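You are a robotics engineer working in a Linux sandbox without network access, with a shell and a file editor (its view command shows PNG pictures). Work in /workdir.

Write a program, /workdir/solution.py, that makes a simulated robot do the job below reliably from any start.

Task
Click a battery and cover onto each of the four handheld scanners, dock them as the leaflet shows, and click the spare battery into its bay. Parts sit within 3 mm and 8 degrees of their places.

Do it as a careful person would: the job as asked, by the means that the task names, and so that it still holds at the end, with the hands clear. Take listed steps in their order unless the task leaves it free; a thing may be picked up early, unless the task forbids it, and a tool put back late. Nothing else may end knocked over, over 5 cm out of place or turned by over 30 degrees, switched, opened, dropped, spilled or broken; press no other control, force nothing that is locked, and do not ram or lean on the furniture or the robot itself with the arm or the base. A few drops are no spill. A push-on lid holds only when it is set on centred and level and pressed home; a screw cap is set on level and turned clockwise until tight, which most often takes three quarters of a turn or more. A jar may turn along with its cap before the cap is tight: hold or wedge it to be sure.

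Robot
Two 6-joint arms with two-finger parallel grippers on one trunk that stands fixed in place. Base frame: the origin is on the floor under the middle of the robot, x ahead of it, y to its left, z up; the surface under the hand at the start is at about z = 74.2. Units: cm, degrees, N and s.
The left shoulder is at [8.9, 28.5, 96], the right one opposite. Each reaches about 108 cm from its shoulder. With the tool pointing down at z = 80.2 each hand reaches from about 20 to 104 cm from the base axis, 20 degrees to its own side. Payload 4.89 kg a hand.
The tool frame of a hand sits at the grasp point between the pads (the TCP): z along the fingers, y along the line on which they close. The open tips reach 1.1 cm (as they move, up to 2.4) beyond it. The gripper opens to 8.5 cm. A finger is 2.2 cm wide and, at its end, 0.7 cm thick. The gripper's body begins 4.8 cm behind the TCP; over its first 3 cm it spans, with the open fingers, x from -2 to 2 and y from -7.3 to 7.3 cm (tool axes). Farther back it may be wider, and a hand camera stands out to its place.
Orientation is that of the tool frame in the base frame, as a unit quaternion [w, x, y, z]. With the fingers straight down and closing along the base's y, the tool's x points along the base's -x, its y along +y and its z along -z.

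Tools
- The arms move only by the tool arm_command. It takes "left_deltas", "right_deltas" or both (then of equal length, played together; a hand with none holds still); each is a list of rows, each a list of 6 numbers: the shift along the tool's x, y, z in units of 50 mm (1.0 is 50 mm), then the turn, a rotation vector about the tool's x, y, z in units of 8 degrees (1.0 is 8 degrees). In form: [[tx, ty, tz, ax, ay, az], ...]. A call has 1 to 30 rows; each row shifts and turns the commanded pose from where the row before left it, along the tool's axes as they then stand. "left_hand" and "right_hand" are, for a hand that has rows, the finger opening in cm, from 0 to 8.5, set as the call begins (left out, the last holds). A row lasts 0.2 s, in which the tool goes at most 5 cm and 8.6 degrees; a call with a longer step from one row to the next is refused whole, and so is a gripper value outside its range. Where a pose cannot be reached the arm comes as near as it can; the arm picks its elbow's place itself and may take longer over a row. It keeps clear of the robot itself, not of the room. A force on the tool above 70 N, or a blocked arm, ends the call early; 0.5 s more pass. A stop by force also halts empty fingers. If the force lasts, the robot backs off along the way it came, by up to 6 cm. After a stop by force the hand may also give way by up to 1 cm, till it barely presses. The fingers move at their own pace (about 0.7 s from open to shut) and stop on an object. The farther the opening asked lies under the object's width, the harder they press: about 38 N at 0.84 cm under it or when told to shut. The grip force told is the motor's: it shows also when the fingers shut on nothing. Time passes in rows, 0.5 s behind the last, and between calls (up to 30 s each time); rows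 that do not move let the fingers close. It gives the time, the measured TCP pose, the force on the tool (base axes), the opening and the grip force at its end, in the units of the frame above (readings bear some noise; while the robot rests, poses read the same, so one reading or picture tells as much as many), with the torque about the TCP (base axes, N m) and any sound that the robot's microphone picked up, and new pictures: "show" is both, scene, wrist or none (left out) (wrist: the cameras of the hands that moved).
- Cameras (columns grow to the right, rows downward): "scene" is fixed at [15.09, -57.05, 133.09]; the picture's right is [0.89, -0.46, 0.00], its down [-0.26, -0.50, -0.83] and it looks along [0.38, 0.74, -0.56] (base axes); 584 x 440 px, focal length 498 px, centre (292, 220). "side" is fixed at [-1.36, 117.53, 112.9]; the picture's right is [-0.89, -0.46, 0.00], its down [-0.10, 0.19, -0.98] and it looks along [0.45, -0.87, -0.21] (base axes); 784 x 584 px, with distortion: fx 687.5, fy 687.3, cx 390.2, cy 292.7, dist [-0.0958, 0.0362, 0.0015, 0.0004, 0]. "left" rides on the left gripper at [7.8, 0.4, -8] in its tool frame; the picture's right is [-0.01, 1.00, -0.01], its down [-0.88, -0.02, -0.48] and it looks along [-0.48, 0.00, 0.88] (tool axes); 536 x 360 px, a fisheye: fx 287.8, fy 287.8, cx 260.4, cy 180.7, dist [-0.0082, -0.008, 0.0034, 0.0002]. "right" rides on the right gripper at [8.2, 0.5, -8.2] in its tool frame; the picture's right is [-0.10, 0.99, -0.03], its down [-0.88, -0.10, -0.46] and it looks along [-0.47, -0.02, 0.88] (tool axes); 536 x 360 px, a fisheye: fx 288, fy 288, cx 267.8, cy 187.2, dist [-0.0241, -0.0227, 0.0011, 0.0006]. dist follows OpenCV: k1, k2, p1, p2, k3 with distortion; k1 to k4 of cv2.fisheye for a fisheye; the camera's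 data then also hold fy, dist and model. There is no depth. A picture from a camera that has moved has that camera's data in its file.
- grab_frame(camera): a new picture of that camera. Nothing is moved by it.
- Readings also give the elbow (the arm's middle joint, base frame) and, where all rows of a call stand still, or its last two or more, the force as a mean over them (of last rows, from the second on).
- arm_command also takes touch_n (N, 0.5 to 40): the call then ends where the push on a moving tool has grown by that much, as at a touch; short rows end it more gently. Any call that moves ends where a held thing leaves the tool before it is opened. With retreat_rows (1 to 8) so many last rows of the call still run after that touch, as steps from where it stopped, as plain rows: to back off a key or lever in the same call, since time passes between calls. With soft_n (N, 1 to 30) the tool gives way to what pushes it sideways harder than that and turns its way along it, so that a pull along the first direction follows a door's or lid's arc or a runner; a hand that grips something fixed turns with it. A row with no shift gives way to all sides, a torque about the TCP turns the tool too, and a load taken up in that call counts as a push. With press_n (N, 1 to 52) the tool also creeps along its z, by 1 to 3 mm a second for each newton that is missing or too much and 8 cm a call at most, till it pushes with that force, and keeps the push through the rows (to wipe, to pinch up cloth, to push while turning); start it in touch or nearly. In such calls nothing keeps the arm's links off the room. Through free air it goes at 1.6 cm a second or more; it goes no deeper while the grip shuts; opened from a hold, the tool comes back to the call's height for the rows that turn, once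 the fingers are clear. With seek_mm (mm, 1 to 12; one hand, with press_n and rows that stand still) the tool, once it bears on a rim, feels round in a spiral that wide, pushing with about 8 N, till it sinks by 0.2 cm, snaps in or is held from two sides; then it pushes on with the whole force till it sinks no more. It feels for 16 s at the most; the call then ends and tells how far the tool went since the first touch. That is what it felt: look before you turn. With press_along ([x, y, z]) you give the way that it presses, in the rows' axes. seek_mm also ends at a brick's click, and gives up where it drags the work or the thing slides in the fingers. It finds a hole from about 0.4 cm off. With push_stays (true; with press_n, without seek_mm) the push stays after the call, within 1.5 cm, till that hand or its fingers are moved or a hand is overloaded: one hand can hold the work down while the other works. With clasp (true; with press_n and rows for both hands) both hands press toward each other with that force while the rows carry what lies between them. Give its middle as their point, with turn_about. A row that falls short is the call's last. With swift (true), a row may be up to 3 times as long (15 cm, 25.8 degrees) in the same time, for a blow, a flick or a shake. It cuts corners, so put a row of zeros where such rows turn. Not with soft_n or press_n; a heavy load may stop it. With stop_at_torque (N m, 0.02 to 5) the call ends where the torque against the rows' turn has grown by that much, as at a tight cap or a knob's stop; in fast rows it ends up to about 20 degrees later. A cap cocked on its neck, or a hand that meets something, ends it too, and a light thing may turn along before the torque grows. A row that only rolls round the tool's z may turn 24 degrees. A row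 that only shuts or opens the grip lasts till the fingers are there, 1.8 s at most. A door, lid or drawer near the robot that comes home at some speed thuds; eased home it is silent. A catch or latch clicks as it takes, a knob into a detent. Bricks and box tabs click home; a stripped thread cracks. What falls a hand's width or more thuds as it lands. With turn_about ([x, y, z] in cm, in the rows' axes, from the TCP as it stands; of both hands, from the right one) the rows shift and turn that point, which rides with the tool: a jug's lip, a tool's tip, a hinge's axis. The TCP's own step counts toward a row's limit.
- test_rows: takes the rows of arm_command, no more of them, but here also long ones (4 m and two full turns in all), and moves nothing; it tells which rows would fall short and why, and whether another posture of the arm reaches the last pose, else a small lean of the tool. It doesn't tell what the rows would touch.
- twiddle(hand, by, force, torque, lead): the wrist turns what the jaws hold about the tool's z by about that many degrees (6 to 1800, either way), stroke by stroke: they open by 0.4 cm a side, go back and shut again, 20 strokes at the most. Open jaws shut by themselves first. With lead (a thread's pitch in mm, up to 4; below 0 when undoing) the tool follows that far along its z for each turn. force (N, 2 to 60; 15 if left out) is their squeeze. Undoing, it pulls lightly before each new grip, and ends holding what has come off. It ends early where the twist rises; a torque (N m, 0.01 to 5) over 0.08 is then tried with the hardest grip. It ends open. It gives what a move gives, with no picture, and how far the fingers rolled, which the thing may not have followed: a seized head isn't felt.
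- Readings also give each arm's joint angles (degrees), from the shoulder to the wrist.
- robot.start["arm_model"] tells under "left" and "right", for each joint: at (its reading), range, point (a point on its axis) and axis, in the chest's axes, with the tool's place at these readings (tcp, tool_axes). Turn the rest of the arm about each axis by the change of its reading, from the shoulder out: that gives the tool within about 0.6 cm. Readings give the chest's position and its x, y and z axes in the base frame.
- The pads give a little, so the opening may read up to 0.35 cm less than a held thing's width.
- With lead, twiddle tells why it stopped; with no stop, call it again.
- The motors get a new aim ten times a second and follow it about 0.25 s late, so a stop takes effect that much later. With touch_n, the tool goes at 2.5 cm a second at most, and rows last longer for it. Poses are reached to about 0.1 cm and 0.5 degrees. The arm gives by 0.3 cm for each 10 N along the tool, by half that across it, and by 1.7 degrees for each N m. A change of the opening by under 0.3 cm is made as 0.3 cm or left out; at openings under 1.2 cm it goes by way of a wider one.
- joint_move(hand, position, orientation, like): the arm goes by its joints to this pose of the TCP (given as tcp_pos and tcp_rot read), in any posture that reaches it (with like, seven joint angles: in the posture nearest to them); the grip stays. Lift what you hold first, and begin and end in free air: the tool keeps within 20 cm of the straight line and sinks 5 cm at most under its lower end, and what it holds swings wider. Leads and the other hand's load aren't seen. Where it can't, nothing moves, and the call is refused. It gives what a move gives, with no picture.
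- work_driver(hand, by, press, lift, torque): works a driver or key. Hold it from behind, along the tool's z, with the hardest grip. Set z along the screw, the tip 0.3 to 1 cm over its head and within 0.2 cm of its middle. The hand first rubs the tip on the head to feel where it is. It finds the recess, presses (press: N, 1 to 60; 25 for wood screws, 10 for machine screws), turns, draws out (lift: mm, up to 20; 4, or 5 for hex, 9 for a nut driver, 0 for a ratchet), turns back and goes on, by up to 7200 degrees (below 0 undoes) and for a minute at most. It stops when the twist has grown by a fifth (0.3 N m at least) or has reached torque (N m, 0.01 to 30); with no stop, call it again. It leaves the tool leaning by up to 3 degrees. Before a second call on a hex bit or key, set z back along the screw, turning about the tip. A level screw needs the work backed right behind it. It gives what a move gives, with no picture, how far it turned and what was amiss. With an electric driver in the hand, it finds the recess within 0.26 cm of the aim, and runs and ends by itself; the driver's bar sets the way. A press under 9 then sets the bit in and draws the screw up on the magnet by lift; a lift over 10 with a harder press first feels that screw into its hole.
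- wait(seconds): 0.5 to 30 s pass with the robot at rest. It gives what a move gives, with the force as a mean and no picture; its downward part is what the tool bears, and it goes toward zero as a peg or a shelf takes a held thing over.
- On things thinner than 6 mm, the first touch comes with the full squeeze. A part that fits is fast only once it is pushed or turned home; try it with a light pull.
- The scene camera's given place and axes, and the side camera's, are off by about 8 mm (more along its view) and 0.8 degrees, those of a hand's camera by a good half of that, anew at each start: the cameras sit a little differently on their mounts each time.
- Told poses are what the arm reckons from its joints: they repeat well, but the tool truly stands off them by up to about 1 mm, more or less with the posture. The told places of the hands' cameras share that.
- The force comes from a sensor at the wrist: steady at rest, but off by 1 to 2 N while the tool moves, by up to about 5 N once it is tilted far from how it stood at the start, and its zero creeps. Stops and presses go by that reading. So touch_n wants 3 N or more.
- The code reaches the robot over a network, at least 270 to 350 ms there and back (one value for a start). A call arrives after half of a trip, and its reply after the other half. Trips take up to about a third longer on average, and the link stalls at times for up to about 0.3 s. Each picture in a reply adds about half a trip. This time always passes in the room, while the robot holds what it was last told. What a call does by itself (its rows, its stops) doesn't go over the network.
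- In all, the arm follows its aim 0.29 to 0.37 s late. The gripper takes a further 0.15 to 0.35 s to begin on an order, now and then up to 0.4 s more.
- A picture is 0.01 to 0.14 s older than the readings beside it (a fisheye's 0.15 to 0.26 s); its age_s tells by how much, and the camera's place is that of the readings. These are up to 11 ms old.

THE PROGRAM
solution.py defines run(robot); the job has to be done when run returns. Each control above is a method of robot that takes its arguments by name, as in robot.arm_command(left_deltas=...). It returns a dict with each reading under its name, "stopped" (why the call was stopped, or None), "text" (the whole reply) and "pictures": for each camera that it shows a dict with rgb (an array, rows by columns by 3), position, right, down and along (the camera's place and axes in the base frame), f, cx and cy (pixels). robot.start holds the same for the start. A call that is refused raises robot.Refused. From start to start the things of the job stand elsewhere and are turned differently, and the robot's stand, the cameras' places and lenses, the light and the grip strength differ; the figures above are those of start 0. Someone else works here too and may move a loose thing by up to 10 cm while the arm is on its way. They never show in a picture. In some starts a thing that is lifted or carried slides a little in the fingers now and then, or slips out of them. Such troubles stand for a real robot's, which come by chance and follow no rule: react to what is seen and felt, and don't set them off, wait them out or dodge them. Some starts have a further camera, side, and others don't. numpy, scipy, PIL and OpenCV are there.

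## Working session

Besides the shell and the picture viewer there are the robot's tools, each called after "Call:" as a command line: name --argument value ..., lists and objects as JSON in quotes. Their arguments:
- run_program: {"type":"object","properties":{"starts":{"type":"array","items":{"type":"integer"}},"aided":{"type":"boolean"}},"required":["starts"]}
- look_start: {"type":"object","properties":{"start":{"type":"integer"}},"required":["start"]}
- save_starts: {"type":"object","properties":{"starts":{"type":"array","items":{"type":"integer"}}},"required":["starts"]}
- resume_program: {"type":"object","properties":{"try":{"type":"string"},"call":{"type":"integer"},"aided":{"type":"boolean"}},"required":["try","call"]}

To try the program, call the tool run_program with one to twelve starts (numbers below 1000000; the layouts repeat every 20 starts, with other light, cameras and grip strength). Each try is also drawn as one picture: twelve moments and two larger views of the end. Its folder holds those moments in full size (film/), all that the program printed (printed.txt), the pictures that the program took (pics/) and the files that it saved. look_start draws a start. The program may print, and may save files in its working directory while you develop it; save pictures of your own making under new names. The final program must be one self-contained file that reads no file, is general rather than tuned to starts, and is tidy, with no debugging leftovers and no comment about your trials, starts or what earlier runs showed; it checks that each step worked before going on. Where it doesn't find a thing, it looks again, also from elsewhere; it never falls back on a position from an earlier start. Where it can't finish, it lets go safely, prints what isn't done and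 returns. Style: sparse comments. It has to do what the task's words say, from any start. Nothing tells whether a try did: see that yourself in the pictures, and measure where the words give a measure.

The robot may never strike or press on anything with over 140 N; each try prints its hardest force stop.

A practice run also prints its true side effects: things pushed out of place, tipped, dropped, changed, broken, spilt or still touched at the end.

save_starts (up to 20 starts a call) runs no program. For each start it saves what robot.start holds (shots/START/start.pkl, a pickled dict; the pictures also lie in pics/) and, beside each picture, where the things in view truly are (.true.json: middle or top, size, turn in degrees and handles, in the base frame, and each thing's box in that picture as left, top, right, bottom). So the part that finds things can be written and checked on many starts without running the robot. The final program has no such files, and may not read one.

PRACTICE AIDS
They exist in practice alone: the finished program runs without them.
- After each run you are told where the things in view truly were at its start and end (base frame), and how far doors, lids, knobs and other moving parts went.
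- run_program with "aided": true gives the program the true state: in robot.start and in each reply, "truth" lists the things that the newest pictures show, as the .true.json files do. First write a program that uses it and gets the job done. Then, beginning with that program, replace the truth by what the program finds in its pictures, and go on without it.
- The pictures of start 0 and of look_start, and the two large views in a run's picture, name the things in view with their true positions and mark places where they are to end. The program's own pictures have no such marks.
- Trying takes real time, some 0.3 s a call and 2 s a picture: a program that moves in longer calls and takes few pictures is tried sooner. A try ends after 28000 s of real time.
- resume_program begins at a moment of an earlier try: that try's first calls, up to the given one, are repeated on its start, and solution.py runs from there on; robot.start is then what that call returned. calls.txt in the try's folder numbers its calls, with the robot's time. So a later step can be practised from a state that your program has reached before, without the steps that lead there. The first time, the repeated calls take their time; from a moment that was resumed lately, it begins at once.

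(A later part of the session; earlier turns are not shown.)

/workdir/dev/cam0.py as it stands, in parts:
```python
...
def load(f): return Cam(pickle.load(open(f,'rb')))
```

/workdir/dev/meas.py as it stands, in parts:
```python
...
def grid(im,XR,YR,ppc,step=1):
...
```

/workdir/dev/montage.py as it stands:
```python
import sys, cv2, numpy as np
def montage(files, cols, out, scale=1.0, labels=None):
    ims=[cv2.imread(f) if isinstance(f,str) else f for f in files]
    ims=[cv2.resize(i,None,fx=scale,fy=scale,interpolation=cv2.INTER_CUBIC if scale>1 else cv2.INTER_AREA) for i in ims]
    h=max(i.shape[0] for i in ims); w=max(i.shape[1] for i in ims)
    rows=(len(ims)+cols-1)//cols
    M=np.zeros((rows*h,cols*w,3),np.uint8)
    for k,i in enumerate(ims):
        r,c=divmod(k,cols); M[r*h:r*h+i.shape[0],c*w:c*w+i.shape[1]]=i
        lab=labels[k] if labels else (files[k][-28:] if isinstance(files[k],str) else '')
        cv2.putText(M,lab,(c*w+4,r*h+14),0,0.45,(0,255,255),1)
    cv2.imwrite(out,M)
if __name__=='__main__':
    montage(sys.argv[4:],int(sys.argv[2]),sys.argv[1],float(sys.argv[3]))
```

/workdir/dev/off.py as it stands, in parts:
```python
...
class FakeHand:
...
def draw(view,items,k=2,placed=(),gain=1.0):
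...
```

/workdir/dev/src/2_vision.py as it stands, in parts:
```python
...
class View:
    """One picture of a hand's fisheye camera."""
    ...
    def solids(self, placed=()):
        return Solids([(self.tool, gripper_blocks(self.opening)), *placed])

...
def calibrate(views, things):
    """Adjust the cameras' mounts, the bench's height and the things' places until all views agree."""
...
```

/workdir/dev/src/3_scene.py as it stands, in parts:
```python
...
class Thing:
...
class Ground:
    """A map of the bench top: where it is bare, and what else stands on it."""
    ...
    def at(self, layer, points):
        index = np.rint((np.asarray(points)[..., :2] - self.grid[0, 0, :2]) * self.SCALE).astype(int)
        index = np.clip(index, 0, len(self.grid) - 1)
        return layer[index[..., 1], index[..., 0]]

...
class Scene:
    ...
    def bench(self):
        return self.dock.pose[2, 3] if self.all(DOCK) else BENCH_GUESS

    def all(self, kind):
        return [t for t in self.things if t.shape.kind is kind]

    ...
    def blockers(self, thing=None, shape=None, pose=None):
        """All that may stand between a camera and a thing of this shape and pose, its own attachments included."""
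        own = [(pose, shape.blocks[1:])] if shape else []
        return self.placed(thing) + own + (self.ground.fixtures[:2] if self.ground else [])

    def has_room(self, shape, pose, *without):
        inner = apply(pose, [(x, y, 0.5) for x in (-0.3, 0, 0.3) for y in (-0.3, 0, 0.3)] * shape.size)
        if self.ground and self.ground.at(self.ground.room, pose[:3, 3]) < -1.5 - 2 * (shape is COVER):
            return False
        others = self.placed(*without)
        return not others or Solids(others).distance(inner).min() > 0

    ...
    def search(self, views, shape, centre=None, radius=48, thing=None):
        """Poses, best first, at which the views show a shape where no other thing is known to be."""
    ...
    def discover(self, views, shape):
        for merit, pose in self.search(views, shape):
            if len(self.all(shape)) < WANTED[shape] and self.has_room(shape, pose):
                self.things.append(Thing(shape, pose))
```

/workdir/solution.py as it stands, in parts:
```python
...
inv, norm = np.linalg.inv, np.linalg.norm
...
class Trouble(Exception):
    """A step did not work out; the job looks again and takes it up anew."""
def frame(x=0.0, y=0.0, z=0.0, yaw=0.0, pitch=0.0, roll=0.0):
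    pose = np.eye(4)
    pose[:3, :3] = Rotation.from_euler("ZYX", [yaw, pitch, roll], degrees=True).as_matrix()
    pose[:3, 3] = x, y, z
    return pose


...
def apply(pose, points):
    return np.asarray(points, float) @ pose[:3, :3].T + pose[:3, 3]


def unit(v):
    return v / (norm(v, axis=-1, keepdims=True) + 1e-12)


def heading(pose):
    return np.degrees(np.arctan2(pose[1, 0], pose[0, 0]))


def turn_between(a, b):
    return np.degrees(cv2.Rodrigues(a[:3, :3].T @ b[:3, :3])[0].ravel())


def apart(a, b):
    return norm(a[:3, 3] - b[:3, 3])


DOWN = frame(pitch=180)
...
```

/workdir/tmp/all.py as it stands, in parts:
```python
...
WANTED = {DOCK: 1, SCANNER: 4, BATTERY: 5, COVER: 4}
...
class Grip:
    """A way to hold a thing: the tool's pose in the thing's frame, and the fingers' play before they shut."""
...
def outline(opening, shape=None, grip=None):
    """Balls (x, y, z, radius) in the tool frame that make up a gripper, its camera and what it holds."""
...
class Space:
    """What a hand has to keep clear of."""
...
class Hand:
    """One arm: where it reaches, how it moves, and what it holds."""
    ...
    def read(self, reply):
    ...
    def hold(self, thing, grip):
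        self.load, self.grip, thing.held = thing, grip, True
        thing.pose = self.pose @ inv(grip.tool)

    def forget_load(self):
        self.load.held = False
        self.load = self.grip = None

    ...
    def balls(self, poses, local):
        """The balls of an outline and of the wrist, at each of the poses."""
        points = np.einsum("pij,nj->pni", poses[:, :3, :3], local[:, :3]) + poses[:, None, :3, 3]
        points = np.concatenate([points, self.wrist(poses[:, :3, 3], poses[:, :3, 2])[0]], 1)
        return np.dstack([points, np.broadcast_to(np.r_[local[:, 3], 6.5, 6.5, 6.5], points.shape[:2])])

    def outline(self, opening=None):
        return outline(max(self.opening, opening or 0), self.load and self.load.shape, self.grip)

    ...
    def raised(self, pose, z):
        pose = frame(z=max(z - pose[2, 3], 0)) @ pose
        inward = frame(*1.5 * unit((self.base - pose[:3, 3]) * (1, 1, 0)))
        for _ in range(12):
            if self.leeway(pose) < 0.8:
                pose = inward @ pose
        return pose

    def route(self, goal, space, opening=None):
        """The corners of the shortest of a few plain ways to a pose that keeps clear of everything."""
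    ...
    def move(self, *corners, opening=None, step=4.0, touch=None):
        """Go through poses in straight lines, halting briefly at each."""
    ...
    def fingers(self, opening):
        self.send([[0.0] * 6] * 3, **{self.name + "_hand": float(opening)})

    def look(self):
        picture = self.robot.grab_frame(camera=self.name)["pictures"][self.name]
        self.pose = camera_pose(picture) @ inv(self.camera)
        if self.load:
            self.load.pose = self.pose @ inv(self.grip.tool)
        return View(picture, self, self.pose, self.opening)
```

```bash
cd /workdir/dev; cat > src/5_job.py <<'EOF'


# ---------------------------------------------------------------- the job

STANDOFF = 6.0
HOVER = 3.8
NEVER = 1e3
FLIPS = (frame(), frame(yaw=180))
FITTED = {SCANNER: LOADED, LOADED: COVERED, DOCK: STOCKED}
TAKES = {SCANNER: BATTERY, LOADED: COVER, DOCK: BATTERY}


def lifted(pose, by):
    return frame(z=by) @ pose


def bay(target):
    return target.pose @ (SPARE_BAY if target.shape is DOCK else SCANNER_BAY)


def cheapest(options):
    """The option with the least cost, which is its first entry."""
    return min(options, key=lambda option: option[0])


def vantage(point, distance, yaw, pitch):
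    """The tool pose from which its camera has a point in the open part of its picture."""
    return frame(*point, yaw) @ DOWN @ frame(pitch=pitch) @ frame(0.375 * distance - 8, 0, 8 - 0.927 * distance)


class Job:
    def __init__(self, robot):
        self.hands = [Hand(robot, "left"), Hand(robot, "right")]
        self.middle = np.mean([hand.pose[1, 3] for hand in self.hands])
        self.scene = Scene()
        self.surveyed = False
        self.rounds = 0

    # getting about

    def other(self, hand):
        return self.hands[hand is self.hands[0]]

    def airspace(self, hand):
        other = self.other(hand)
        return Space(self.scene, balls=other.balls(other.pose[None], other.outline())[0], floor=FLOOR - 1.6)

    def travel(self, hand, goal, opening=None, alone=True):
        other = self.other(hand)
        if alone and apart(other.pose, other.park) > 2:
            self.travel(other, other.park, alone=False)
        hand.move(*hand.route(goal, self.airspace(hand), opening), opening=opening)

    def strain(self, hand, poses, local, space, margin=0.0):
        """The cost of working at some poses: it grows near the end of the reach and near other things."""
        poses = np.array(poses)
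        leeway = hand.leeway(poses).min()
        if leeway < 0.7:
            return NEVER
        clearance = space.clearance(hand.balls(poses, local)).min() - margin
        return NEVER if clearance < -0.2 else max(0, 3 - leeway) + 8 * max(0, 0.7 - clearance)

    def back_off(self):
        for hand in self.hands:
            if self.airspace(hand).clearance(hand.balls(hand.pose[None], hand.outline()))[0] < 0.5:
                away = lifted(hand.pose, 5) if hand.load else hand.pose @ frame(z=-STANDOFF)
                hand.move(hand.raised(away, 0))

    # looking

    def glance(self, point, distance, angles, hands=None):
        """A view of a point, from the first of the (turn, pitch) angles that a hand can take."""
        hands = hands or [hand for hand in self.hands if hand.load] or self.hands
        space = Space(self.scene, floor=FLOOR - 1.6)
        for (turn, pitch), hand in itertools.product(angles, sorted(hands, key=lambda h: norm(point - h.base))):
            bearing = np.degrees(np.arctan2(*(point - hand.base)[1::-1])) + 12 * hand.side
            pose = vantage(point, distance, bearing + turn, pitch)
            if self.strain(hand, [pose], hand.outline(), space, margin=1.5) < NEVER:
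                self.travel(hand, pose)
                return [hand.look()]
        return []

    def inspect(self, point, distance, turn=0):
        return self.glance(point, distance, [(turn + t, p) for p in (15, 0, -15) for t in (0, 70, -70, 140)])

    def overview(self):
        """Pictures of the whole bench, each time from somewhere else."""
        x, spread = ((70, 0), (60, 7), (76, -6))[self.rounds % 3]
        self.rounds += 1
        views = []
        for hand in self.hands:
            for y in (35 + spread, 13 + spread):
                pose = vantage((x, self.middle + hand.side * y, self.scene.bench), 43.3, 90 * hand.side, 15)
                self.travel(hand, hand.raised(pose, 0))
                views.append(hand.look())
        return views

    def survey(self):
        """Find all the things, map the bench and calibrate the hands' cameras."""
        scene, views = self.scene, []
        scene.things, scene.ground = [], None
        for _ in range(3):
            views += self.overview()
            for shape in (DOCK, SCANNER, BATTERY):
                scene.discover(views[-4:], shape)
            if all(len(scene.all(shape)) == WANTED[shape] for shape in (DOCK, SCANNER, BATTERY)):
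                break
        else:
            raise Trouble("the dock, four scanners and five batteries are not all in sight")
        scene.ground = Ground(views, scene)
        centre, close = np.median([t.pose[:3, 3] for t in scene.all(SCANNER)], 0), []
        for hand in self.hands[::-1]:
            for turn, pitch in ((0, 25), (-100, 0), (100, 0), (0, -15)):
                angles = [(turn * share, pitch - less) for share in (1, 0.7) for less in (0, 10, 20)]
                close += self.glance(centre + (3, 8 * hand.side, 0), 29, angles, [hand])
        calibrate(views + close, scene.things)
        for _ in range(3):
            scene.ground = Ground(views, scene)
            self.find_covers(views[-4:])
            if len(scene.all(COVER)) == WANTED[COVER]:
                scene.ground, self.surveyed = Ground(views, scene), True
                return
            views += self.overview()
        raise Trouble("not all four covers are in sight")

    def find_covers(self, views):
        """Covers are as dark as tape, crate and shadows, so a doubtful one gets a closer look."""
        scene, tried = self.scene, []
        for merit, pose in scene.search(views, COVER):
            if len(scene.all(COVER)) == WANTED[COVER]:
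                break
            if not scene.has_room(COVER, pose) or any(apart(pose, other) < 3 for other in tried):
                continue
            tried.append(pose)
            if merit < 0.75:
                found = scene.search(self.inspect(pose[:3, 3], 21), COVER, pose[:2, 3], 8)
                merit, pose = found[0] if found else (0, None)
            if merit > 0.5:
                scene.things.append(Thing(COVER, pose))

    def locate(self, thing, view):
        """Refit a thing that is about to be touched; tells how far it is from where it was thought to be."""
        before = thing.pose
        if not self.scene.confirm(thing, [view]) and not self.scene.find(thing, [view], 16):
            thing.lost = True
            raise Trouble(f"a {thing.shape.name} is no longer in its place")
        return apart(before, thing.pose) + norm(turn_between(before, thing.pose)) / 8

    def hunt(self, thing):
        """Look for a lost thing round its last place, then all over the bench."""
        point = np.r_[thing.pose[:2, 3], self.scene.bench]
        for distance, turn in ((32, 0), (38, 80), (38, -80)):
            if self.scene.find(thing, self.inspect(point, distance, turn), 20):
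                return
        views = self.overview()
        for other in self.scene.things:
            if not (other.lost or other.held or other.pocket is not None):
                self.scene.confirm(other, views)
        if not self.scene.find(thing, views):
            raise Trouble(f"a {thing.shape.name} is nowhere to be seen")

    def check_grip(self, hand, view):
        """See how the load really sits in the fingers."""
        thing, grip = hand.load, hand.grip
        placed = self.scene.blockers(thing, thing.shape, thing.pose)
        for slack in ((0.4, 4), (1.5, 20)):
            pose, support, _ = fit([view], thing.shape, thing.pose, grip.free, slack, placed)
            if support > 0.65:
                return hand.hold(thing, Grip(inv(pose) @ hand.pose, grip.width, grip.play))
        raise Trouble(f"cannot make out how the {thing.shape.name} sits in the {hand.name} hand")

    # weighing the ways to do a step

    def pick_costs(self, thing, extra=()):
        space = Space(self.scene, thing, extra=extra)
        costs = {}
        for hand, grip in itertools.product(self.hands, GRIPS[thing.shape.kind]):
            tool = thing.pose @ grip.tool
            poses = [tool, tool @ frame(z=-STANDOFF), lifted(tool, STANDOFF)]
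            costs[hand, grip] = (grip.cost + self.strain(hand, poses, outline(grip.opening), space)
                                 + 0.02 * apart(tool, hand.park))
        return costs

    def seat_cost(self, hand, shape, grip, seat, space):
        tool = seat @ grip.tool
        return self.strain(hand, [tool, lifted(tool, HOVER + 0.5)], outline(grip.width + 1, shape, grip), space)

    def bay_cost(self, hand, shape, grip, target, space):
        return cheapest((self.seat_cost(hand, shape, grip, bay(target) @ flip, space), flip) for flip in FLIPS)

    def ghosts(self):
        """The scanners as they will stand in the dock."""
        return [(self.scene.dock.pose @ seat, COVERED.blocks) for seat in DOCKED]

    def pairings(self, kind, targets):
        """For each target a part, with the hand and grip for it, such that the whole costs least."""
        parts, table = self.scene.all(kind), {}
        picks = {(part, late): self.pick_costs(part, self.ghosts() if late else ())
                 for part in parts for late in {target.shape is DOCK for target in targets}}
        for target in targets:
            late = target.shape is DOCK
            space = Space(self.scene, target, extra=self.ghosts() if late else ())
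            seats = {(hand, grip): self.bay_cost(hand, kind, grip, target, space)[0]
                     for hand, grip in itertools.product(self.hands, GRIPS[kind])}
            for part in parts:
                cost, hand, grip = cheapest((picks[part, late][way] + seats[way], *way) for way in seats)
                cost = min(cost, NEVER) + 0.03 * apart(part.pose, target.pose)
                awkward = target if min(seats.values()) >= NEVER else part
                table[part, target] = (cost, part, target, hand, grip, awkward)
        rows, columns = linear_sum_assignment([[table[part, target][0] for target in targets] for part in parts])
        return [table[parts[row], targets[column]] for row, column in zip(rows, columns)]

    def pocket_costs(self, hand, grips):
        """For each free pocket, the cheapest of the grips with which the hand docks a scanner there."""
        scene = self.scene
        space, taken = Space(scene, scene.dock), {thing.pocket for thing in scene.things}
        return {k: cheapest((grip.cost + self.seat_cost(hand, COVERED, grip, scene.dock.pose @ seat, space), grip)
                            for grip in grips) for k, seat in enumerate(DOCKED) if k not in taken}

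    def meeting(self, giver, grip, end_grip):
        """The cost and the pose of a scanner in the air where one hand can pass it to the other."""
        taker, scene = self.other(giver), self.scene
        a, b = grip.tool[:3, 2], end_grip.tool[:3, 2]
        basis = np.eye(4)
        basis[:3, :3] = unit(a - b), np.cross(unit(a + b), unit(a - b)), unit(a + b)
        along = apply(inv(scene.ground.front), scene.dock.pose[:3, 3])[0]
        space, options = Space(scene, floor=FLOOR - 1.6), []
        held, empty = outline(grip.width, COVERED, grip), outline(8)
        for aside, depth, height, swing in itertools.product((0, -12, 12, -24, 24), (15, 10), (11.5, 16), (0, -20, 20)):
            point = apply(scene.ground.front, (along + aside, depth, height))
            pose = frame(*point, swing - 90 * giver.side, roll=180) @ basis
            give, take = pose @ grip.tool, pose @ end_grip.tool
            cost = abs(aside) / 12 + (15 - depth) / 3 + (height - 11.5) / 2 + abs(swing) / 20
            cost += self.strain(giver, [give, give @ frame(z=-8)], held, space, margin=1.0)
            cost += self.strain(taker, [take, take @ frame(z=-8)], empty, space, margin=1.0)
            options.append((cost, pose))
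            if cost < 0.5:
                break
        return cheapest(options)

    # the steps

    def close_on(self, hand, thing, grip):
        """From the standoff, slide the open fingers round a thing and shut them."""
        tool = thing.pose @ grip.tool
        standoff = tool @ frame(z=-STANDOFF)
        hand.move(standoff)
        if not hand.move(tool, touch=6):
            hand.fingers(0)
            if abs(hand.opening - grip.width) < 0.4:
                return
            hand.fingers(grip.opening)
        hand.move(standoff)
        raise Trouble(f"the {hand.name} hand missed the {thing.shape.name}")

    def pick(self, hand, thing, grip):
        self.travel(hand, thing.pose @ grip.tool @ frame(z=-STANDOFF), grip.opening)
        if self.locate(thing, hand.look()) > 1.2:
            return
        self.close_on(hand, thing, grip)
        hand.hold(thing, grip)
        hand.move(lifted(hand.pose, STANDOFF), step=2.0)

    def let_go(self, hand, rise):
        opening = hand.grip.width + 1
        hand.forget_load()
        hand.fingers(min(opening, 8.5))
        hand.move(lifted(hand.pose, rise), step=2.0)

    def set_down(self, hand):
        """Lay the load on a free spot of the bench that both arms reach well."""
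        scene, thing, grip = self.scene, hand.load, hand.grip
        ground, space = scene.ground, Space(scene)
        points = ground.grid[::3, ::3].reshape(-1, 3)
        points = points[ground.at(ground.room, points) > 4]
        points = points[space.solids.distance(points) > 3.5]
        reach = np.max([norm(points - h.base, axis=1) for h in self.hands], 0)
        size = thing.shape.size
        rim = np.array(list(itertools.product((-0.5, 0, 0.5), np.linspace(-0.5, 0.5, 7), (0.3,)))) * size
        options = []
        for k, yaw in itertools.product(np.argsort(reach)[:500], range(0, 360, 30)):
            pose = frame(*points[k], yaw)
            around = apply(pose, rim)
            room = min(space.solids.distance(around).min(), ground.at(ground.room, around).min())
            if room > 1.5 and len(options) < 300:
                cost = self.seat_cost(hand, thing.shape, grip, pose, space)
                if cost < NEVER:
                    options.append((cost + 0.15 * max(reach[k], 78) + 2 * max(0, 3.5 - room), pose))
        if not options:
            raise Trouble(f"no free spot for the {thing.shape.name}")
        pose = cheapest(options)[1]
        self.travel(hand, lifted(pose @ grip.tool, STANDOFF))
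        hand.move(lifted(pose @ grip.tool, -0.6), touch=5)
        self.let_go(hand, STANDOFF)
        thing.pose = pose

    def relocate(self, thing):
        cost, (hand, grip) = cheapest((cost, way) for way, cost in self.pick_costs(thing).items())
        if cost >= NEVER:
            raise Trouble(f"no hand can take a {thing.shape.name} where it lies")
        self.pick(hand, thing, grip)
        if hand.load:
            self.set_down(hand)

    def fetch(self, kind, targets):
        """Pick up the part for one of the targets."""
        spare = [self.scene.dock] if kind is BATTERY and self.scene.dock not in targets else []
        cost, part, target, hand, grip, awkward = cheapest(
            pairing for pairing in self.pairings(kind, targets + spare) if pairing[2] in targets)
        if cost >= NEVER:
            return self.relocate(awkward)
        self.pick(hand, part, grip)
        if hand.load:
            self.insert(hand, [target])

    def insert(self, hand, targets):
        """Click the part in the hand into the bay of one of the targets."""
        scene, part = self.scene, hand.load
        cost, flip, target = cheapest((*self.bay_cost(hand, part.shape, hand.grip, t, Space(scene, t)), t)
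                                      for t in targets)
        if cost >= NEVER:
            return self.set_down(hand)
        self.travel(hand, lifted(bay(target) @ flip @ hand.grip.tool, HOVER))
        view, grip = hand.look(), hand.grip
        self.check_grip(hand, view)
        if self.locate(target, view) > 1.2 or apart(grip.tool, hand.grip.tool) > 1:
            return
        tool = bay(target) @ flip @ hand.grip.tool
        hand.move(lifted(tool, 1.9 if part.shape is COVER else 1.0), step=1.0, touch=6)
        touched = hand.move(lifted(tool, -0.6), step=0.3, touch=6)
        clicked = "snap" in hand.heard
        if touched and hand.pose[2, 3] - tool[2, 3] < 0.6:
            for force in (26, 40):
                if not clicked:
                    hand.move(lifted(hand.pose, -2), step=0.15, touch=force)
                    clicked = "snap" in hand.heard
        if not clicked:
            hand.move(lifted(tool, HOVER), step=1.0)
            raise Trouble(f"the {part.shape.name} did not click in")
        scene.things.remove(part)
        target.shape = FITTED[target.shape]
        self.let_go(hand, HOVER)
        self.locate(target, hand.look())

    def fetch_scanner(self, scanners):
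        """Pick up the scanner that is hardest to get at once others stand in the dock, and pass it on."""
        pockets = {hand: self.pocket_costs(self.other(hand), END_GRIPS) for hand in self.hands}
        free, table = list(pockets[self.hands[0]]), {}
        for scanner in scanners:
            picks = self.pick_costs(scanner)
            for k in free:
                cost, *way = cheapest((cost + pockets[hand][k][0], hand, grip) for (hand, grip), cost in picks.items())
                table[scanner, k] = (min(cost, NEVER), scanner, k, *way)
        rows, columns = linear_sum_assignment([[table[scanner, k][0] for k in free] for scanner in scanners])
        plans = [table[scanners[row], free[column]] for row, column in zip(rows, columns)]

        def urgency(plan):
            later = self.pick_costs(plan[1], self.ghosts())[plan[3], plan[4]]
            return later - self.pick_costs(plan[1])[plan[3], plan[4]] > 2

        cost, scanner, k, hand, grip = min(plans, key=lambda plan: (not urgency(plan), plan[0]))
        if cost >= NEVER:
            return self.relocate(scanner)
        self.pick(hand, scanner, grip)
        if hand.load:
            self.pass_on(hand, k)

    def pass_on(self, giver, pocket=None):
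        """The other hand takes the scanner by its top end, and docks it."""
        taker, scanner = self.other(giver), giver.load
        pockets = self.pocket_costs(taker, END_GRIPS)
        cost, end_grip = pockets.get(pocket) or cheapest(pockets.values())
        strain, pose = self.meeting(giver, giver.grip, end_grip)
        if cost + strain >= NEVER:
            return self.set_down(giver)
        self.travel(giver, pose @ giver.grip.tool)
        self.travel(taker, scanner.pose @ end_grip.tool @ frame(z=-8), 8.0, alone=False)
        self.check_grip(giver, giver.look())
        self.close_on(taker, scanner, end_grip)
        giver.forget_load()
        taker.hold(scanner, end_grip)
        giver.fingers(8.0)
        giver.move(giver.pose @ frame(z=-8))
        self.dock(taker, pocket)

    def dock(self, hand, pocket=None):
        scene, scanner = self.scene, hand.load
        pockets = self.pocket_costs(hand, [hand.grip])
        if pocket is None or pockets[pocket][0] >= NEVER:
            pocket = min(pockets, key=lambda k: pockets[k][0])
        self.travel(hand, lifted(scene.dock.pose @ DOCKED[pocket] @ hand.grip.tool, HOVER + 0.5))
        view, grip = hand.look(), hand.grip
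        self.check_grip(hand, view)
        if self.locate(scene.dock, view) > 1.2 or norm(turn_between(grip.tool, hand.grip.tool)) > 4:
            return
        tool = scene.dock.pose @ DOCKED[pocket] @ hand.grip.tool
        hand.move(lifted(tool, 3.6), step=1.0)
        hand.move(lifted(tool, -0.8), step=0.4, touch=8)
        if hand.pose[2, 3] - tool[2, 3] > 0.6:
            hand.move(lifted(tool, HOVER + 0.5), step=1.0)
            raise Trouble("the scanner did not go down into its pocket")
        self.let_go(hand, STANDOFF)
        scanner.pocket = pocket
        scene.put(scene.dock, scene.dock.pose)

    def step(self):
        """Do the next thing; True when nothing is left."""
        scene = self.scene
        if not self.surveyed:
            return self.survey()
        for thing in scene.things:
            if thing.lost:
                return self.hunt(thing)
        lying = [t for t in scene.all(SCANNER) if t.pocket is None]
        hand = next((hand for hand in self.hands if hand.load), None)
        for shape in (SCANNER, LOADED, COVERED, DOCK):
            targets = [t for t in lying + [scene.dock] if t.shape is shape]
            if not targets:
                continue
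            if hand and hand.load.shape is TAKES.get(shape):
                return self.insert(hand, targets)
            if hand and hand.load.shape is shape is COVERED:
                return self.dock(hand) if hand.grip.by_end else self.pass_on(hand)
            if hand:
                return self.set_down(hand)
            if shape is not COVERED:
                return self.fetch(TAKES[shape], targets)
            cost, spare, *_ = self.pairings(BATTERY, [scene.dock])[0]
            return self.relocate(spare) if cost >= NEVER else self.fetch_scanner(targets)
        return True

    def work(self):
        setbacks = 0
        for _ in range(120):
            try:
                if setbacks:
                    self.back_off()
                if self.step():
                    return True
            except Trouble as trouble:
                print(trouble)
                setbacks += 1
                if setbacks > 12:
                    break
        return False

    def withdraw(self):
        for hand in self.hands:
            self.travel(hand, hand.park, alone=False)


def run(robot):
    job = Job(robot)
    print("done" if job.work() else "not done")
    job.withdraw()
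EOF
python3 - <<'EOF'
p='src/3_scene.py'; s=open(p).read()
s+='''
    def put(self, thing, pose):
        thing.pose, thing.lost = pose, False
        for scanner in self.things:
            if scanner.pocket is not None:
                scanner.pose = self.dock.pose @ DOCKED[scanner.pocket]

    def confirm(self, thing, views):
        """Refit a thing near its known place; False if the views do not show it there."""
        placed = self.blockers(thing, thing.shape, thing.pose)
        pose, support, shown = fit(views, thing.shape, thing.pose, slack=(0.7, 5), placed=placed)
        if support > 0.6 and shown > 0.2:
            self.put(thing, pose)
            return True
        return False

    def find(self, thing, views, radius=None):
        """Search for a thing round its last place, or everywhere."""
        where = (thing.pose[:2, 3], radius) if radius else ()
        for _, pose in self.search(views, thing.shape, *where, thing=thing)[:1]:
            self.put(thing, pose)
            return True
        return False
'''
open(p,'w').write(s)
EOF
cat > debug.py <<'EOF'


# ---- development instrumentation (not part of the final program)
import pickle, time, traceback
np.set_printoptions(precision=2, suppress=True, linewidth=200)
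_S = dict(n=0, truth=None, job=None, clock=0)
_N = {'charging dock': DOCK, 'handheld scanner': SCANNER, 'scanner battery': BATTERY, 'battery cover': COVER}
_SH = dict(BATTERY=BATTERY, COVER=COVER, SCANNER=SCANNER, DOCK=DOCK, LOADED=LOADED, COVERED=COVERED, STOCKED=STOCKED)
def _name(sh): return next((k for k, v in globals().items() if v is sh and k.isupper()), sh.name)
def _p(t): return f"{_name(t.shape)}({t.pose[0,3]:.1f},{t.pose[1,3]:.1f},{heading(t.pose):.0f})"
def _a(x):
    if isinstance(x, Thing): return _p(x)
    if isinstance(x, Hand): return x.name
    if isinstance(x, Shape): return _name(x)
    if isinstance(x, Grip): return f"grip(w{x.width},p{x.play},lean{x.lean:.0f},c{x.cost:.1f})"
    if isinstance(x, list): return '[' + ' '.join(map(_a, x)) + ']'
    return str(x) if isinstance(x, (int, float)) else '.'
def _err(t):
    c = apply(t.pose, (0, 0, {DOCK: 2.1, BATTERY: .65, COVER: .83, SCANNER: 1.1}[t.shape.kind]))
    T = [u for u in _S['truth'] or [] if _N.get(u['name']) is t.shape.kind]
    if not T: return ''
    u = min(T, key=lambda u: norm(c - u['centre'])); m = 180 if t.shape.symmetric else 360
    return f"err {c - u['centre']} yaw {(heading(t.pose) - u['yaw'] + m / 2) % m - m / 2:.1f} tilt {u.get('tilt')}"
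class _Robot:
    def __init__(s, r): s.r = r; s.start = r.start; s.calls = 0
    def __getattr__(s, k):
        f = getattr(s.r, k)
        def g(**kw):
            o = f(**kw); s.calls += 1
            if o.get('truth'): _S['truth'] = o['truth']
            if 'clock' in o: _S['clock'] = o['clock']
            if k == 'grab_frame': _S['pic'] = o['pictures'][kw['camera']]
            elif kw.get('touch_n') and (o['stopped'] or o.get('heard')) or o['stopped'] or o.get('heard'):
                h = 'left' if 'left_deltas' in kw else 'right'
                print(f"      #{s.calls} touch_n={kw.get('touch_n')} z={o[h+'_tcp_pos'][2]} F={o[h+'_wrist_force']} op={o[h+'_opening']} heard={o.get('heard')}", '' if 'as much as was asked' in str(o['stopped']) else o['stopped'])
            return o
        return g
def _wrap(cls, name, after=None):
    f = getattr(cls, name)
    def g(self, *a, **k):
        if not after: print(f"[{_S['clock']:.0f}s #{_S['r'].calls}] {name}", *map(_a, a))
        r = f(self, *a, **k)
        if after: after(self, r, *a)
        return r
    setattr(cls, name, g)
for _n in 'survey hunt pick set_down relocate insert pass_on dock overview inspect flip_over settle'.split():
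    if hasattr(Job, _n): _wrap(Job, _n)
def _look(h, v):
    _S['n'] += 1; j = _S['job']; v.number = _S['n']
    d = dict(_S['pic']); d.update(tcp=h.pose, opening=h.opening, hand=h.name, truth=_S['truth'], mount=h.mount_error, call=_S['r'].calls,
        things=[(_name(t.shape), t.pose, t.held, t.lost, t.pocket) for t in j.scene.things], grip=h.grip and h.grip.tool)
    pickle.dump(d, open(f"v{_S['n']:03d}.pkl", 'wb'))
    if j.scene.ground and j.scene.ground is not _S.get('g'):
        _S['g'] = j.scene.ground; pickle.dump(j.scene.ground.__dict__, open('ground.pkl', 'wb'))
_wrap(Hand, 'look', _look)
_fit = fit
def fit(*a, **k):
    r = _fit(*a, **k); _S['fit'] = r[1:]; return r
def _conf(s, r, t, v): print(f"    v{_S['n']} confirm {_p(t)} {r} sup {_S['fit'][0]:.2f} shown {_S['fit'][1]:.2f}", _err(t))
_wrap(Scene, 'confirm', _conf)
_wrap(Scene, 'find', lambda s, r, t, *a: print(f"    v{_S['n']} FIND {_p(t)} {r}", _err(t)))
_wrap(Scene, 'search', lambda s, r, v, sh, *a: a and print(f"    v{_S['n']} search {_name(sh)}", [(round(m, 2), *p[:2, 3].round(1).tolist(), round(heading(p))) for m, p in r[:3]]))
_cg = Job.check_grip
def _check(self, h, v, *a):
    g = h.grip
    try: return _cg(self, h, v, *a)
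    finally:
        if h.load:
            d = g.tool @ inv(h.grip.tool)
            print(f"    v{_S['n']} grip {_name(h.load.shape)} shift {d[:3,3]} turn {turn_between(np.eye(4), d)} sup {_S['fit'][0]:.2f} shown {_S['fit'][1]:.2f}", _err(h.load) if h.load.shape.kind is not SCANNER else '')
Job.check_grip = _check
_init = Job.__init__
def _ji(self, r): _S['job'] = self; _init(self, r)
Job.__init__ = _ji
_run = run
def run(robot):
    _S['r'] = r = _Robot(robot); r.Refused = robot.Refused; t = time.process_time()
    try: _run(r)
    except Exception: print(traceback.format_exc())
    print('cpu', round(time.process_time() - t), 'calls', r.calls, 'pics', _S['n'], 'clock', _S['clock'])
EOF
cat > mk.sh <<'EOF'
cd /workdir/dev; if [ "$1" = final ]; then cat src/*.py > ../solution.py; else cat src/*.py debug.py > ../solution.py; fi; python3 -c "import runpy; runpy.run_path('/workdir/solution.py')" && wc -l ../solution.py
EOF
bash mk.sh
```

```text
1423 ../solution.py
```

Call:
run_program --starts '[11]' --aided true

```text
start 11: the program ran to its end; ended at 463 s after 210 calls; force stops 0; side effects: hs cover2 is still touched; picture: runs/011_start11/film.png
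truly, at the start (base frame, cm): charging dock middle [69.1, 14.1, 76.9], turned -86.0 degrees; handheld scanner middle [47.4, 24.0, 75.9], turned -97.0 degrees; handheld scanner middle [49.1, 14.4, 75.9], turned -99.0 degrees; handheld scanner middle [50.1, 2.0, 75.9], turned -94.0 degrees; handheld scanner middle [51.8, -7.8, 75.9], turned -71.0 degrees; scanner battery middle [45.2, 35.3, 75.5], turned 0.0 degrees; scanner battery middle [55.5, 33.5, 75.5], turned 107.0 degrees; scanner battery middle [55.3, -15.3, 75.5], turned -156.0 degrees; scanner battery middle [79.7, -19.0, 75.5], turned -93.0 degrees; scanner battery middle [77.7, 36.8, 75.5], turned -7.0 degrees; battery cover middle [47.2, -18.4, 75.7], turned -1.0 degrees; battery cover middle [71.1, 39.0, 75.7], turned -6.0 degrees; battery cover middle [64.2, -16.7, 75.7], turned 5.0 degrees; battery cover middle [53.5, 45.5, 75.7], turned 132.0 degrees; small parcel middle [58.2, -30.6, 78.8], turned -92.0 degrees; small parcel middle [58.1, -38.7, 79.4], turned -91.0 degrees
truly, at the end (base frame, cm): charging dock middle [69.1, 14.1, 76.9], turned -86.0 degrees; handheld scanner middle [47.4, 24.0, 75.9], turned -97.0 degrees; handheld scanner middle [49.1, 14.6, 75.9], turned -98.0 degrees; handheld scanner middle [50.5, 1.8, 75.9], turned -94.0 degrees; handheld scanner middle [51.7, -7.9, 75.9], turned -71.0 degrees; scanner battery middle [48.0, 23.9, 77.3], turned -97.0 degrees; scanner battery middle [49.7, 14.5, 77.3], turned 81.0 degrees; scanner battery middle [52.3, -7.7, 77.3], turned -71.0 degrees; scanner battery middle [51.1, 1.8, 77.3], turned 87.0 degrees; scanner battery middle [77.7, 36.8, 75.5], turned -7.0 degrees; battery cover middle [48.0, 23.9, 77.5], turned -98.0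 degrees; battery cover middle [42.0, 55.0, 106.3], turned 90.0 degrees; battery cover middle [52.3, -7.7, 77.5], turned 109.0 degrees; battery cover middle [49.7, 14.5, 77.5], turned 81.0 degrees; small parcel middle [57.9, -54.8, 79.2], turned 91.0 degrees; orange plug middle [42.5, 60.8, 75.4], turned -95.0 degrees
1.9,-94)]
    v52 grip COVER shift [ 0.   -0.59  0.  ] turn [-0.11 -0.   -0.  ] sup 0.68 shown 1.00 err [ 0.01 -0.05  0.03] yaw 0.2 tilt 1
    v52 confirm LOADED(50.2,1.9,-94) False sup 0.86 shown 0.17 err [-0.08 -0.09  0.03] yaw 0.2 tilt 0
    v52 search LOADED []
    v52 FIND LOADED(50.2,1.9,-94) False err [-0.08 -0.09  0.03] yaw 0.2 tilt 0
a scanner is no longer in its place
[412s #181] hunt LOADED(50.2,1.9,-94)
[412s #181] inspect . 32 0
    v53 search LOADED [(np.float64(0.38), 49.7, 1.9, 86)]
    v53 FIND LOADED(49.7,1.9,86) True err [-0.57 -0.1   0.03] yaw -179.8 tilt 0
[415s #183] insert left [LOADED(49.7,1.9,86)]
    v54 grip COVER shift [ 0.   -0.03 -0.02] turn [-0.23 -0.    0.  ] sup 0.71 shown 1.00 err [ 0.04 -0.09  0.05] yaw -0.1 tilt 0
    v54 confirm LOADED(49.9,1.9,86) True sup 0.69 shown 0.24 err [-0.41 -0.13  0.03] yaw -179.8 tilt 0
      #187 touch_n=6 z=80.46 F=[0.1, -1.1, 2.0] op=4.72 heard=None 
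the cover did not click in
[427s #188] insert left [LOADED(49.9,1.9,86)]
    v55 grip COVER shift [ 0.   -0.01  0.01] turn [ 0.16  0.   -0.  ] sup 0.75 shown 1.00 err [ 0.03 -0.12  0.01] yaw -0.6 tilt 0
    v55 confirm LOADED(49.8,1.8,86) True sup 0.64 shown 0.24 err [-0.47 -0.06  0.03] yaw -179.7 tilt 0
      #192 touch_n=6 z=80.42 F=[0.7, -0.3, 1.3] op=4.72 heard=None 
the cover did not click in
[434s #193] insert left [LOADED(49.8,1.8,86)]
    v56 grip COVER shift [ 0.    0.01 -0.  ] turn [-0.17  0.    0.  ] sup 0.71 shown 1.00 err [ 0.08 -0.03  0.03] yaw 0.0 tilt 0
    v56 confirm LOADED(49.8,1.9,86) True sup 0.69 shown 0.24 err [-0.56 -0.04  0.03] yaw -179.8 tilt 0
      #197 touch_n=6 z=80.46 F=[-0.6, -0.4, 2.4] op=4.72 heard=None 
the cover did not click in
[441s #198] insert left [LOADED(49.8,1.9,86)]
    v57 grip COVER shift [ 0.    0.01 -0.01] turn [ 0.07 -0.   -0.  ] sup 0.71 shown 1.00 err [ 0.04 -0.01 -0.01] yaw 0.1 tilt 0
    v57 confirm LOADED(49.9,1.8,86) True sup 0.67 shown 0.24 err [-0.54 -0.05  0.03] yaw -179.9 tilt 0
      #202 touch_n=6 z=80.42 F=[0.2, -0.4, 1.2] op=4.72 heard=None 
the cover did not click in
[448s #203] insert left [LOADED(49.9,1.8,86)]
    v58 grip COVER shift [ 0.   -0.05  0.04] turn [-0.18  0.    0.  ] sup 0.69 shown 1.00 err [ 0.06 -0.08  0.08] yaw -0.3 tilt 0
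    v58 confirm LOADED(49.9,1.8,86) True sup 0.69 shown 0.24 err [-0.49 -0.06  0.03] yaw -179.9 tilt 0
      #207 touch_n=6 z=80.45 F=[-0.4, -0.6, 0.9] op=4.72 heard=None 
the cover did not click in
not done
cpu 22 calls 210 pics 58 clock 463.0
```

```bash
cd /workdir; head -112 runs/011_start11/printed.txt | cut -c1-170
```

```text
[0s #0] survey
[0s #0] overview
[73s #27] inspect . 21
    v13 search COVER [(np.float64(0.71), 53.6, 45.5, 132)]
[85s #29] inspect . 21
    v14 search COVER [(np.float64(0.67), 47.2, -18.4, -1), (np.float64(0.48), 47.2, -19.0, -1)]
[92s #32] inspect . 21
    v15 search COVER [(np.float64(0.67), 64.2, -16.7, 4), (np.float64(0.65), 64.2, -16.7, -176)]
[94s #34] pick left BATTERY(45.3,35.3,0) grip(w3.6,p1.8,lean0,c0.0)
    v16 confirm BATTERY(45.2,35.3,0) True sup 1.00 shown 1.00 err [ 0.04  0.01 -0.02] yaw 0.3 tilt 0
[114s #41] insert left [SCANNER(47.4,24.0,-97)]
    v17 grip BATTERY shift [0.   0.06 0.02] turn [ 0.03  0.   -0.  ] sup 0.97 shown 1.00 err [ 0.05 -0.03  0.02] yaw -0.1 tilt 1
    v17 confirm SCANNER(47.4,24.0,-98) True sup 0.96 shown 0.39 err [-0.04  0.01  0.03] yaw -0.6 tilt 0
      #45 touch_n=6 z=79.45 F=[-0.4, -0.2, 1.9] op=3.6 heard=None 
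      #46 touch_n=26 z=79.33 F=[0.3, -0.1, 1.2] op=3.6 heard=snap 
    v18 confirm LOADED(47.4,24.0,-97) True sup 1.00 shown 0.97 err [ 0.07 -0.04  0.03] yaw -0.4 tilt 0
[129s #49] pick right BATTERY(55.2,-15.4,24) grip(w3.6,p1.8,lean0,c0.0)
    v19 confirm BATTERY(55.3,-15.4,24) True sup 1.00 shown 1.00 err [-0.   -0.06 -0.02] yaw -0.4 tilt 0
[148s #56] insert right [SCANNER(51.8,-7.8,-72)]
    v20 grip BATTERY shift [-0.    0.05  0.02] turn [-0.41 -0.   -0.  ] sup 1.00 shown 1.00 err [0.01 0.04 0.04] yaw 0.4 tilt 1
    v20 confirm SCANNER(51.7,-7.8,-71) True sup 0.88 shown 0.39 err [-0.06  0.01  0.03] yaw -0.2 tilt 0
      #60 touch_n=6 z=79.43 F=[0.4, 0.0, 1.7] op=3.6 heard=None 
      #61 touch_n=26 z=79.3 F=[0.5, 0.7, -0.1] op=3.6 heard=snap 
    v21 confirm LOADED(51.7,-7.8,-71) True sup 0.98 shown 0.97 err [ 0.03 -0.02  0.03] yaw -0.4 tilt 0
[162s #64] pick left BATTERY(55.6,33.5,107) grip(w3.6,p1.8,lean0,c0.0)
    v22 confirm BATTERY(55.6,33.5,107) True sup 1.00 shown 1.00 err [ 0.1   0.04 -0.02] yaw -0.1 tilt 0
[180s #71] insert left [SCANNER(49.1,14.4,-99)]
    v23 grip BATTERY shift [-0.   -0.13  0.02] turn [-0.18 -0.    0.  ] sup 0.91 shown 1.00 err [ 0.06 -0.01 -0.01] yaw 1.4 tilt 0
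    v23 confirm SCANNER(49.1,14.4,-98) True sup 0.89 shown 0.39 err [-0.03  0.01  0.03] yaw 0.6 tilt 0
      #75 touch_n=6 z=79.44 F=[0.6, 0.1, 0.6] op=3.64 heard=None 
      #76 touch_n=26 z=79.32 F=[-0.2, 0.0, 0.3] op=3.64 heard=snap 
    v24 confirm LOADED(49.1,14.5,-99) True sup 0.98 shown 0.97 err [-0.03 -0.04  0.03] yaw 0.1 tilt 0
[193s #79] pick right BATTERY(79.8,-19.1,87) grip(w3.6,p1.8,lean0,c0.0)
    v25 confirm BATTERY(79.8,-19.0,87) True sup 1.00 shown 1.00 err [ 0.07 -0.01 -0.02] yaw -0.2 tilt 0
[212s #86] insert right [SCANNER(50.1,2.0,-94)]
    v26 grip BATTERY shift [ 0.   -0.07  0.01] turn [-0.92  0.    0.  ] sup 1.00 shown 1.00 err [-0.04  0.   -0.03] yaw 0.2 tilt 0
    v26 confirm SCANNER(50.1,2.0,-94) True sup 0.94 shown 0.60 err [ 0.02 -0.01  0.03] yaw 0.5 tilt 0
      #90 touch_n=6 z=79.49 F=[0.1, -0.2, -0.8] op=3.6 heard=None 
      #91 touch_n=26 z=79.28 F=[-0.3, 0.5, 0.9] op=3.6 heard=snap 
    v27 confirm LOADED(50.2,1.9,-94) True sup 0.94 shown 0.97 err [-0.01 -0.06  0.03] yaw 0.3 tilt 0
[228s #94] pick right COVER(47.2,-18.4,-1) grip(w4.7,p1.8,lean0,c0.0)
    v28 confirm COVER(47.2,-19.0,-1) True sup 0.68 shown 1.00 err [-0.05 -0.62 -0.04] yaw 0.2 tilt 0
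[248s #101] insert right [LOADED(51.7,-7.8,-71)]
    v29 grip COVER shift [-0.    0.62  0.03] turn [-0.08  0.    0.  ] sup 0.89 shown 1.00 err [ 0.01 -0.06  0.05] yaw 0.5 tilt 0
    v29 confirm LOADED(51.7,-7.8,-71) False sup 0.94 shown 0.17 err [ 0.03 -0.02  0.03] yaw -0.4 tilt 0
    v29 search LOADED []
    v29 FIND LOADED(51.7,-7.8,-71) False err [ 0.03 -0.02  0.03] yaw -0.4 tilt 0
a scanner is no longer in its place
[252s #103] hunt LOADED(51.7,-7.8,-71)
[252s #103] inspect . 32 0
    v30 search LOADED []
    v30 FIND LOADED(51.7,-7.8,-71) False err [ 0.03 -0.02  0.03] yaw -0.4 tilt 0
[254s #105] inspect . 38 80
    v31 search LOADED []
    v31 FIND LOADED(51.7,-7.8,-71) False err [ 0.03 -0.02  0.03] yaw -0.4 tilt 0
[259s #107] inspect . 38 -80
    v32 search LOADED []
    v32 FIND LOADED(51.7,-7.8,-71) False err [ 0.03 -0.02  0.03] yaw -0.4 tilt 0
[265s #109] overview
    v36 confirm DOCK(69.1,14.0,-86) True sup 0.89 shown 0.88 err [ 0.03 -0.13  0.03] yaw -0.4 tilt 0
    v36 confirm LOADED(47.4,24.0,-97) True sup 0.94 shown 0.97 err [ 0.12 -0.03  0.03] yaw -0.4 tilt 0
    v36 confirm LOADED(49.1,14.5,-99) True sup 0.91 shown 0.95 err [-0.01 -0.04  0.03] yaw -0.1 tilt 0
    v36 confirm LOADED(50.2,1.9,-94) True sup 0.91 shown 1.00 err [ 0.03 -0.07  0.03] yaw 0.3 tilt 0
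    v36 confirm BATTERY(77.9,36.8,173) True sup 0.95 shown 1.00 err [ 0.19 -0.05 -0.02] yaw -0.4 tilt 0
    v36 confirm COVER(71.1,38.9,174) True sup 1.00 shown 1.00 err [ 0.04 -0.07 -0.04] yaw -0.1 tilt 0
    v36 confirm COVER(53.6,45.5,132) True sup 0.77 shown 1.00 err [ 0.14  0.01 -0.04] yaw -0.3 tilt 0
    v36 confirm COVER(64.2,-16.8,5) True sup 0.91 shown 1.00 err [-0.01 -0.05 -0.04] yaw -0.2 tilt 0
    v36 FIND LOADED(51.7,-7.9,-71) True err [ 0.04 -0.11  0.03] yaw -0.3 tilt 0
[290s #119] insert right [LOADED(47.4,24.0,-97) LOADED(51.7,-7.9,-71) LOADED(49.1,14.5,-99) LOADED(50.2,1.9,-94)]
    v37 grip COVER shift [-0.    0.02  0.02] turn [-0.14 -0.    0.  ] sup 0.83 shown 1.00 err [0.1  0.   0.02] yaw 0.7 tilt 0
    v37 confirm LOADED(47.4,24.0,-97) True sup 1.00 shown 0.33 err [ 0.06 -0.05  0.03] yaw -0.3 tilt 0
      #124 touch_n=6 z=79.3 F=[-0.4, -0.1, 1.2] op=4.76 heard=None 
      #125 touch_n=26 z=79.16 F=[-0.1, -0.9, 1.2] op=4.76 heard=snap 
    v38 confirm COVERED(47.4,24.0,-97) True sup 0.99 shown 1.00 err [-0.02  0.02  0.03] yaw -0.4 tilt 0
[311s #128] pick right COVER(64.2,-16.8,5) grip(w4.7,p1.8,lean0,c0.0)
    v39 confirm COVER(64.2,-16.7,4) True sup 0.80 shown 1.00 err [ 0.    0.02 -0.04] yaw -0.5 tilt 0
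[331s #135] insert right [LOADED(51.7,-7.9,-71)]
    v40 grip COVER shift [-0.    0.01 -0.01] turn [-0.39  0.   -0.  ] sup 0.80 shown 0.98 err [ 0.04 -0.04  0.05] yaw -0.5 tilt 0
    v40 confirm LOADED(51.7,-7.8,-71) True sup 0.89 shown 0.24 err [-0.03 -0.04  0.03] yaw -0.4 tilt 0
      #139 touch_n=6 z=79.34 F=[-0.7, 0.0, 1.2] op=4.76 heard=None 
      #140 touch_n=26 z=79.2 F=[0.2, -0.3, 1.1] op=4.76 heard=snap 
    v41 confirm COVERED(51.7,-7.9,-71) True sup 0.90 shown 0.94 err [-0.02  0.02  0.03] yaw -0.4 tilt 0
[345s #143] pick left COVER(53.6,45.5,132) grip(w4.7,p1.8,lean0,c0.0)
    v42 confirm COVER(53.6,45.6,132) True sup 0.86 shown 1.00 err [ 0.09  0.05 -0.04] yaw 0.2 tilt 0
[362s #150] insert left [LOADED(49.1,14.5,-99)]
    v43 grip COVER shift [ 0.   -0.01  0.06] turn [-0.15 -0.   -0.  ] sup 0.66 shown 1.00 err [ 0.03 -0.    0.01] yaw -0.1 tilt 0
    v43 confirm LOADED(49.1,14.5,-99) True sup 0.96 shown 0.24 err [-0.04  0.01  0.03] yaw 0.4 tilt 0
      #154 touch_n=6 z=79.31 F=[-0.6, -0.2, 0.2] op=4.72 heard=None 
      #155 touch_n=26 z=79.19 F=[0.0, -0.5, 0.9] op=4.72 heard=snap 
    v44 confirm COVERED(49.1,14.5,-99) True sup 0.94 shown 0.94 err [ 0.04 -0.09  0.03] yaw -0.5 tilt 0
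[376s #158] pick left COVER(71.1,38.9,174) grip(w4.7,p1.8,lean0,c0.0)
    v45 confirm COVER(71.1,38.9,174) True sup 1.00 shown 1.00 err [ 0.02 -0.07 -0.04] yaw -0.0 tilt 0
[391s #164] insert left [LOADED(50.2,1.9,-94)]
    v46 grip COVER shift [0. 0. 0.] turn [0. 0. 0.] sup 0.61 shown 0.98 err [ 0.01 -0.03 -0.08] yaw 0.3 tilt 0
cannot make out how the cover sits in the left hand
[396s #166] insert left [LOADED(50.2,1.9,-94)]
    v47 grip COVER shift [0. 0. 0.] turn [0. 0. 0.] sup 0.63 shown 1.00 err [ 0.01 -0.03  0.  ] yaw 0.2 tilt 1
cannot make out how the cover sits in the left hand
[397s #168] insert left [LOADED(50.2,1.9,-94)]
    v48 grip COVER shift [0. 0. 0.] turn [0. 0. 0.] sup 0.61 shown 0.98 err [ 0.01 -0.04 -0.09] yaw 0.2 tilt 0
cannot make out how the cover sits in the left hand
[399s #170] insert left [LOADED(50.2,1.9,-94)]
    v49 grip COVER shift [0. 0. 0.] turn [0. 0. 0.] sup 0.65 shown 1.00 err [-0.07 -0.09  0.  ] yaw 0.2 tilt 0
cannot make out how the cover sits in the left hand
[401s #172] insert left [LOADED(50.2,1.9,-94)]
    v50 grip COVER shift [0. 0. 0.] turn [0. 0. 0.] sup 0.64 shown 1.00 err [ 0.   -0.03  0.01] yaw 0.2 tilt 1
cannot make out how the cover sits in the left hand
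[403s #174] insert left [LOADED(50.2,1.9,-94)]
    v51 grip COVER shift [0.   0.64 0.08] turn [ 0.1 -0.  -0. ] sup 0.65 shown 0.98 err [ 0.61 -0.12 -0.  ] yaw 0.2 tilt 0
    v51 confirm LOADED(50.2,1.9,-94) True sup 0.75 shown 0.33 err [ 0.02 -0.09  0.03] yaw 0.2 tilt 0
      #178 touch_n=6 z=80.46 F=[0.0, -0.4, 1.0] op=4.72 heard=None 
the cover did not click in
```

```bash
cd /workdir/dev; cat >> off.py <<'EOF'
def loadv(run,n):
    d=pickle.load(open(glob.glob(f'/workdir/runs/{run}/v{n:03d}.pkl')[0],'rb'))
    h=FakeHand(d['hand']); h.mount_error=d['mount']
    v=View(d,h,d['tcp'],d['opening']); sc=Scene()
    for nm,pose,held,lost,pocket in d['things']:
        t=Thing(globals().get(nm) or {x.name:x for x in WANTED}[nm],pose); t.held,t.lost,t.pocket=held,lost,pocket; sc.things.append(t)
    g=glob.glob(f'/workdir/runs/{run}/ground.pkl')
    if g: sc.ground=Ground.__new__(Ground); sc.ground.__dict__.update(pickle.load(open(g[0],'rb')))
    v.truth=d['truth']; v.d=d
    return v,sc
EOF
cat > sv.py <<'EOF'
from off import *
# sv.py run cols scale gain marks n n n
run,cols,k,gain,marks=sys.argv[1],int(sys.argv[2]),float(sys.argv[3]),float(sys.argv[4]),int(sys.argv[5]); ims=[]
for a in sys.argv[6:]:
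    r,n=(a.split(':') if ':' in a else (run,a))
    v,sc=loadv(r,int(n))
    ims.append(draw(v,[(t.shape,t.pose) for t in sc.things if not t.lost] if marks else [],k=k,placed=sc.placed() if sc.things else (),gain=gain))
montage(ims,cols,'../tmp/m1.png',1,sys.argv[6:])
EOF
python3 sv.py 011_start11 2 1.6 1.5 0 28 29 46 30
```

```text
(no output)
```

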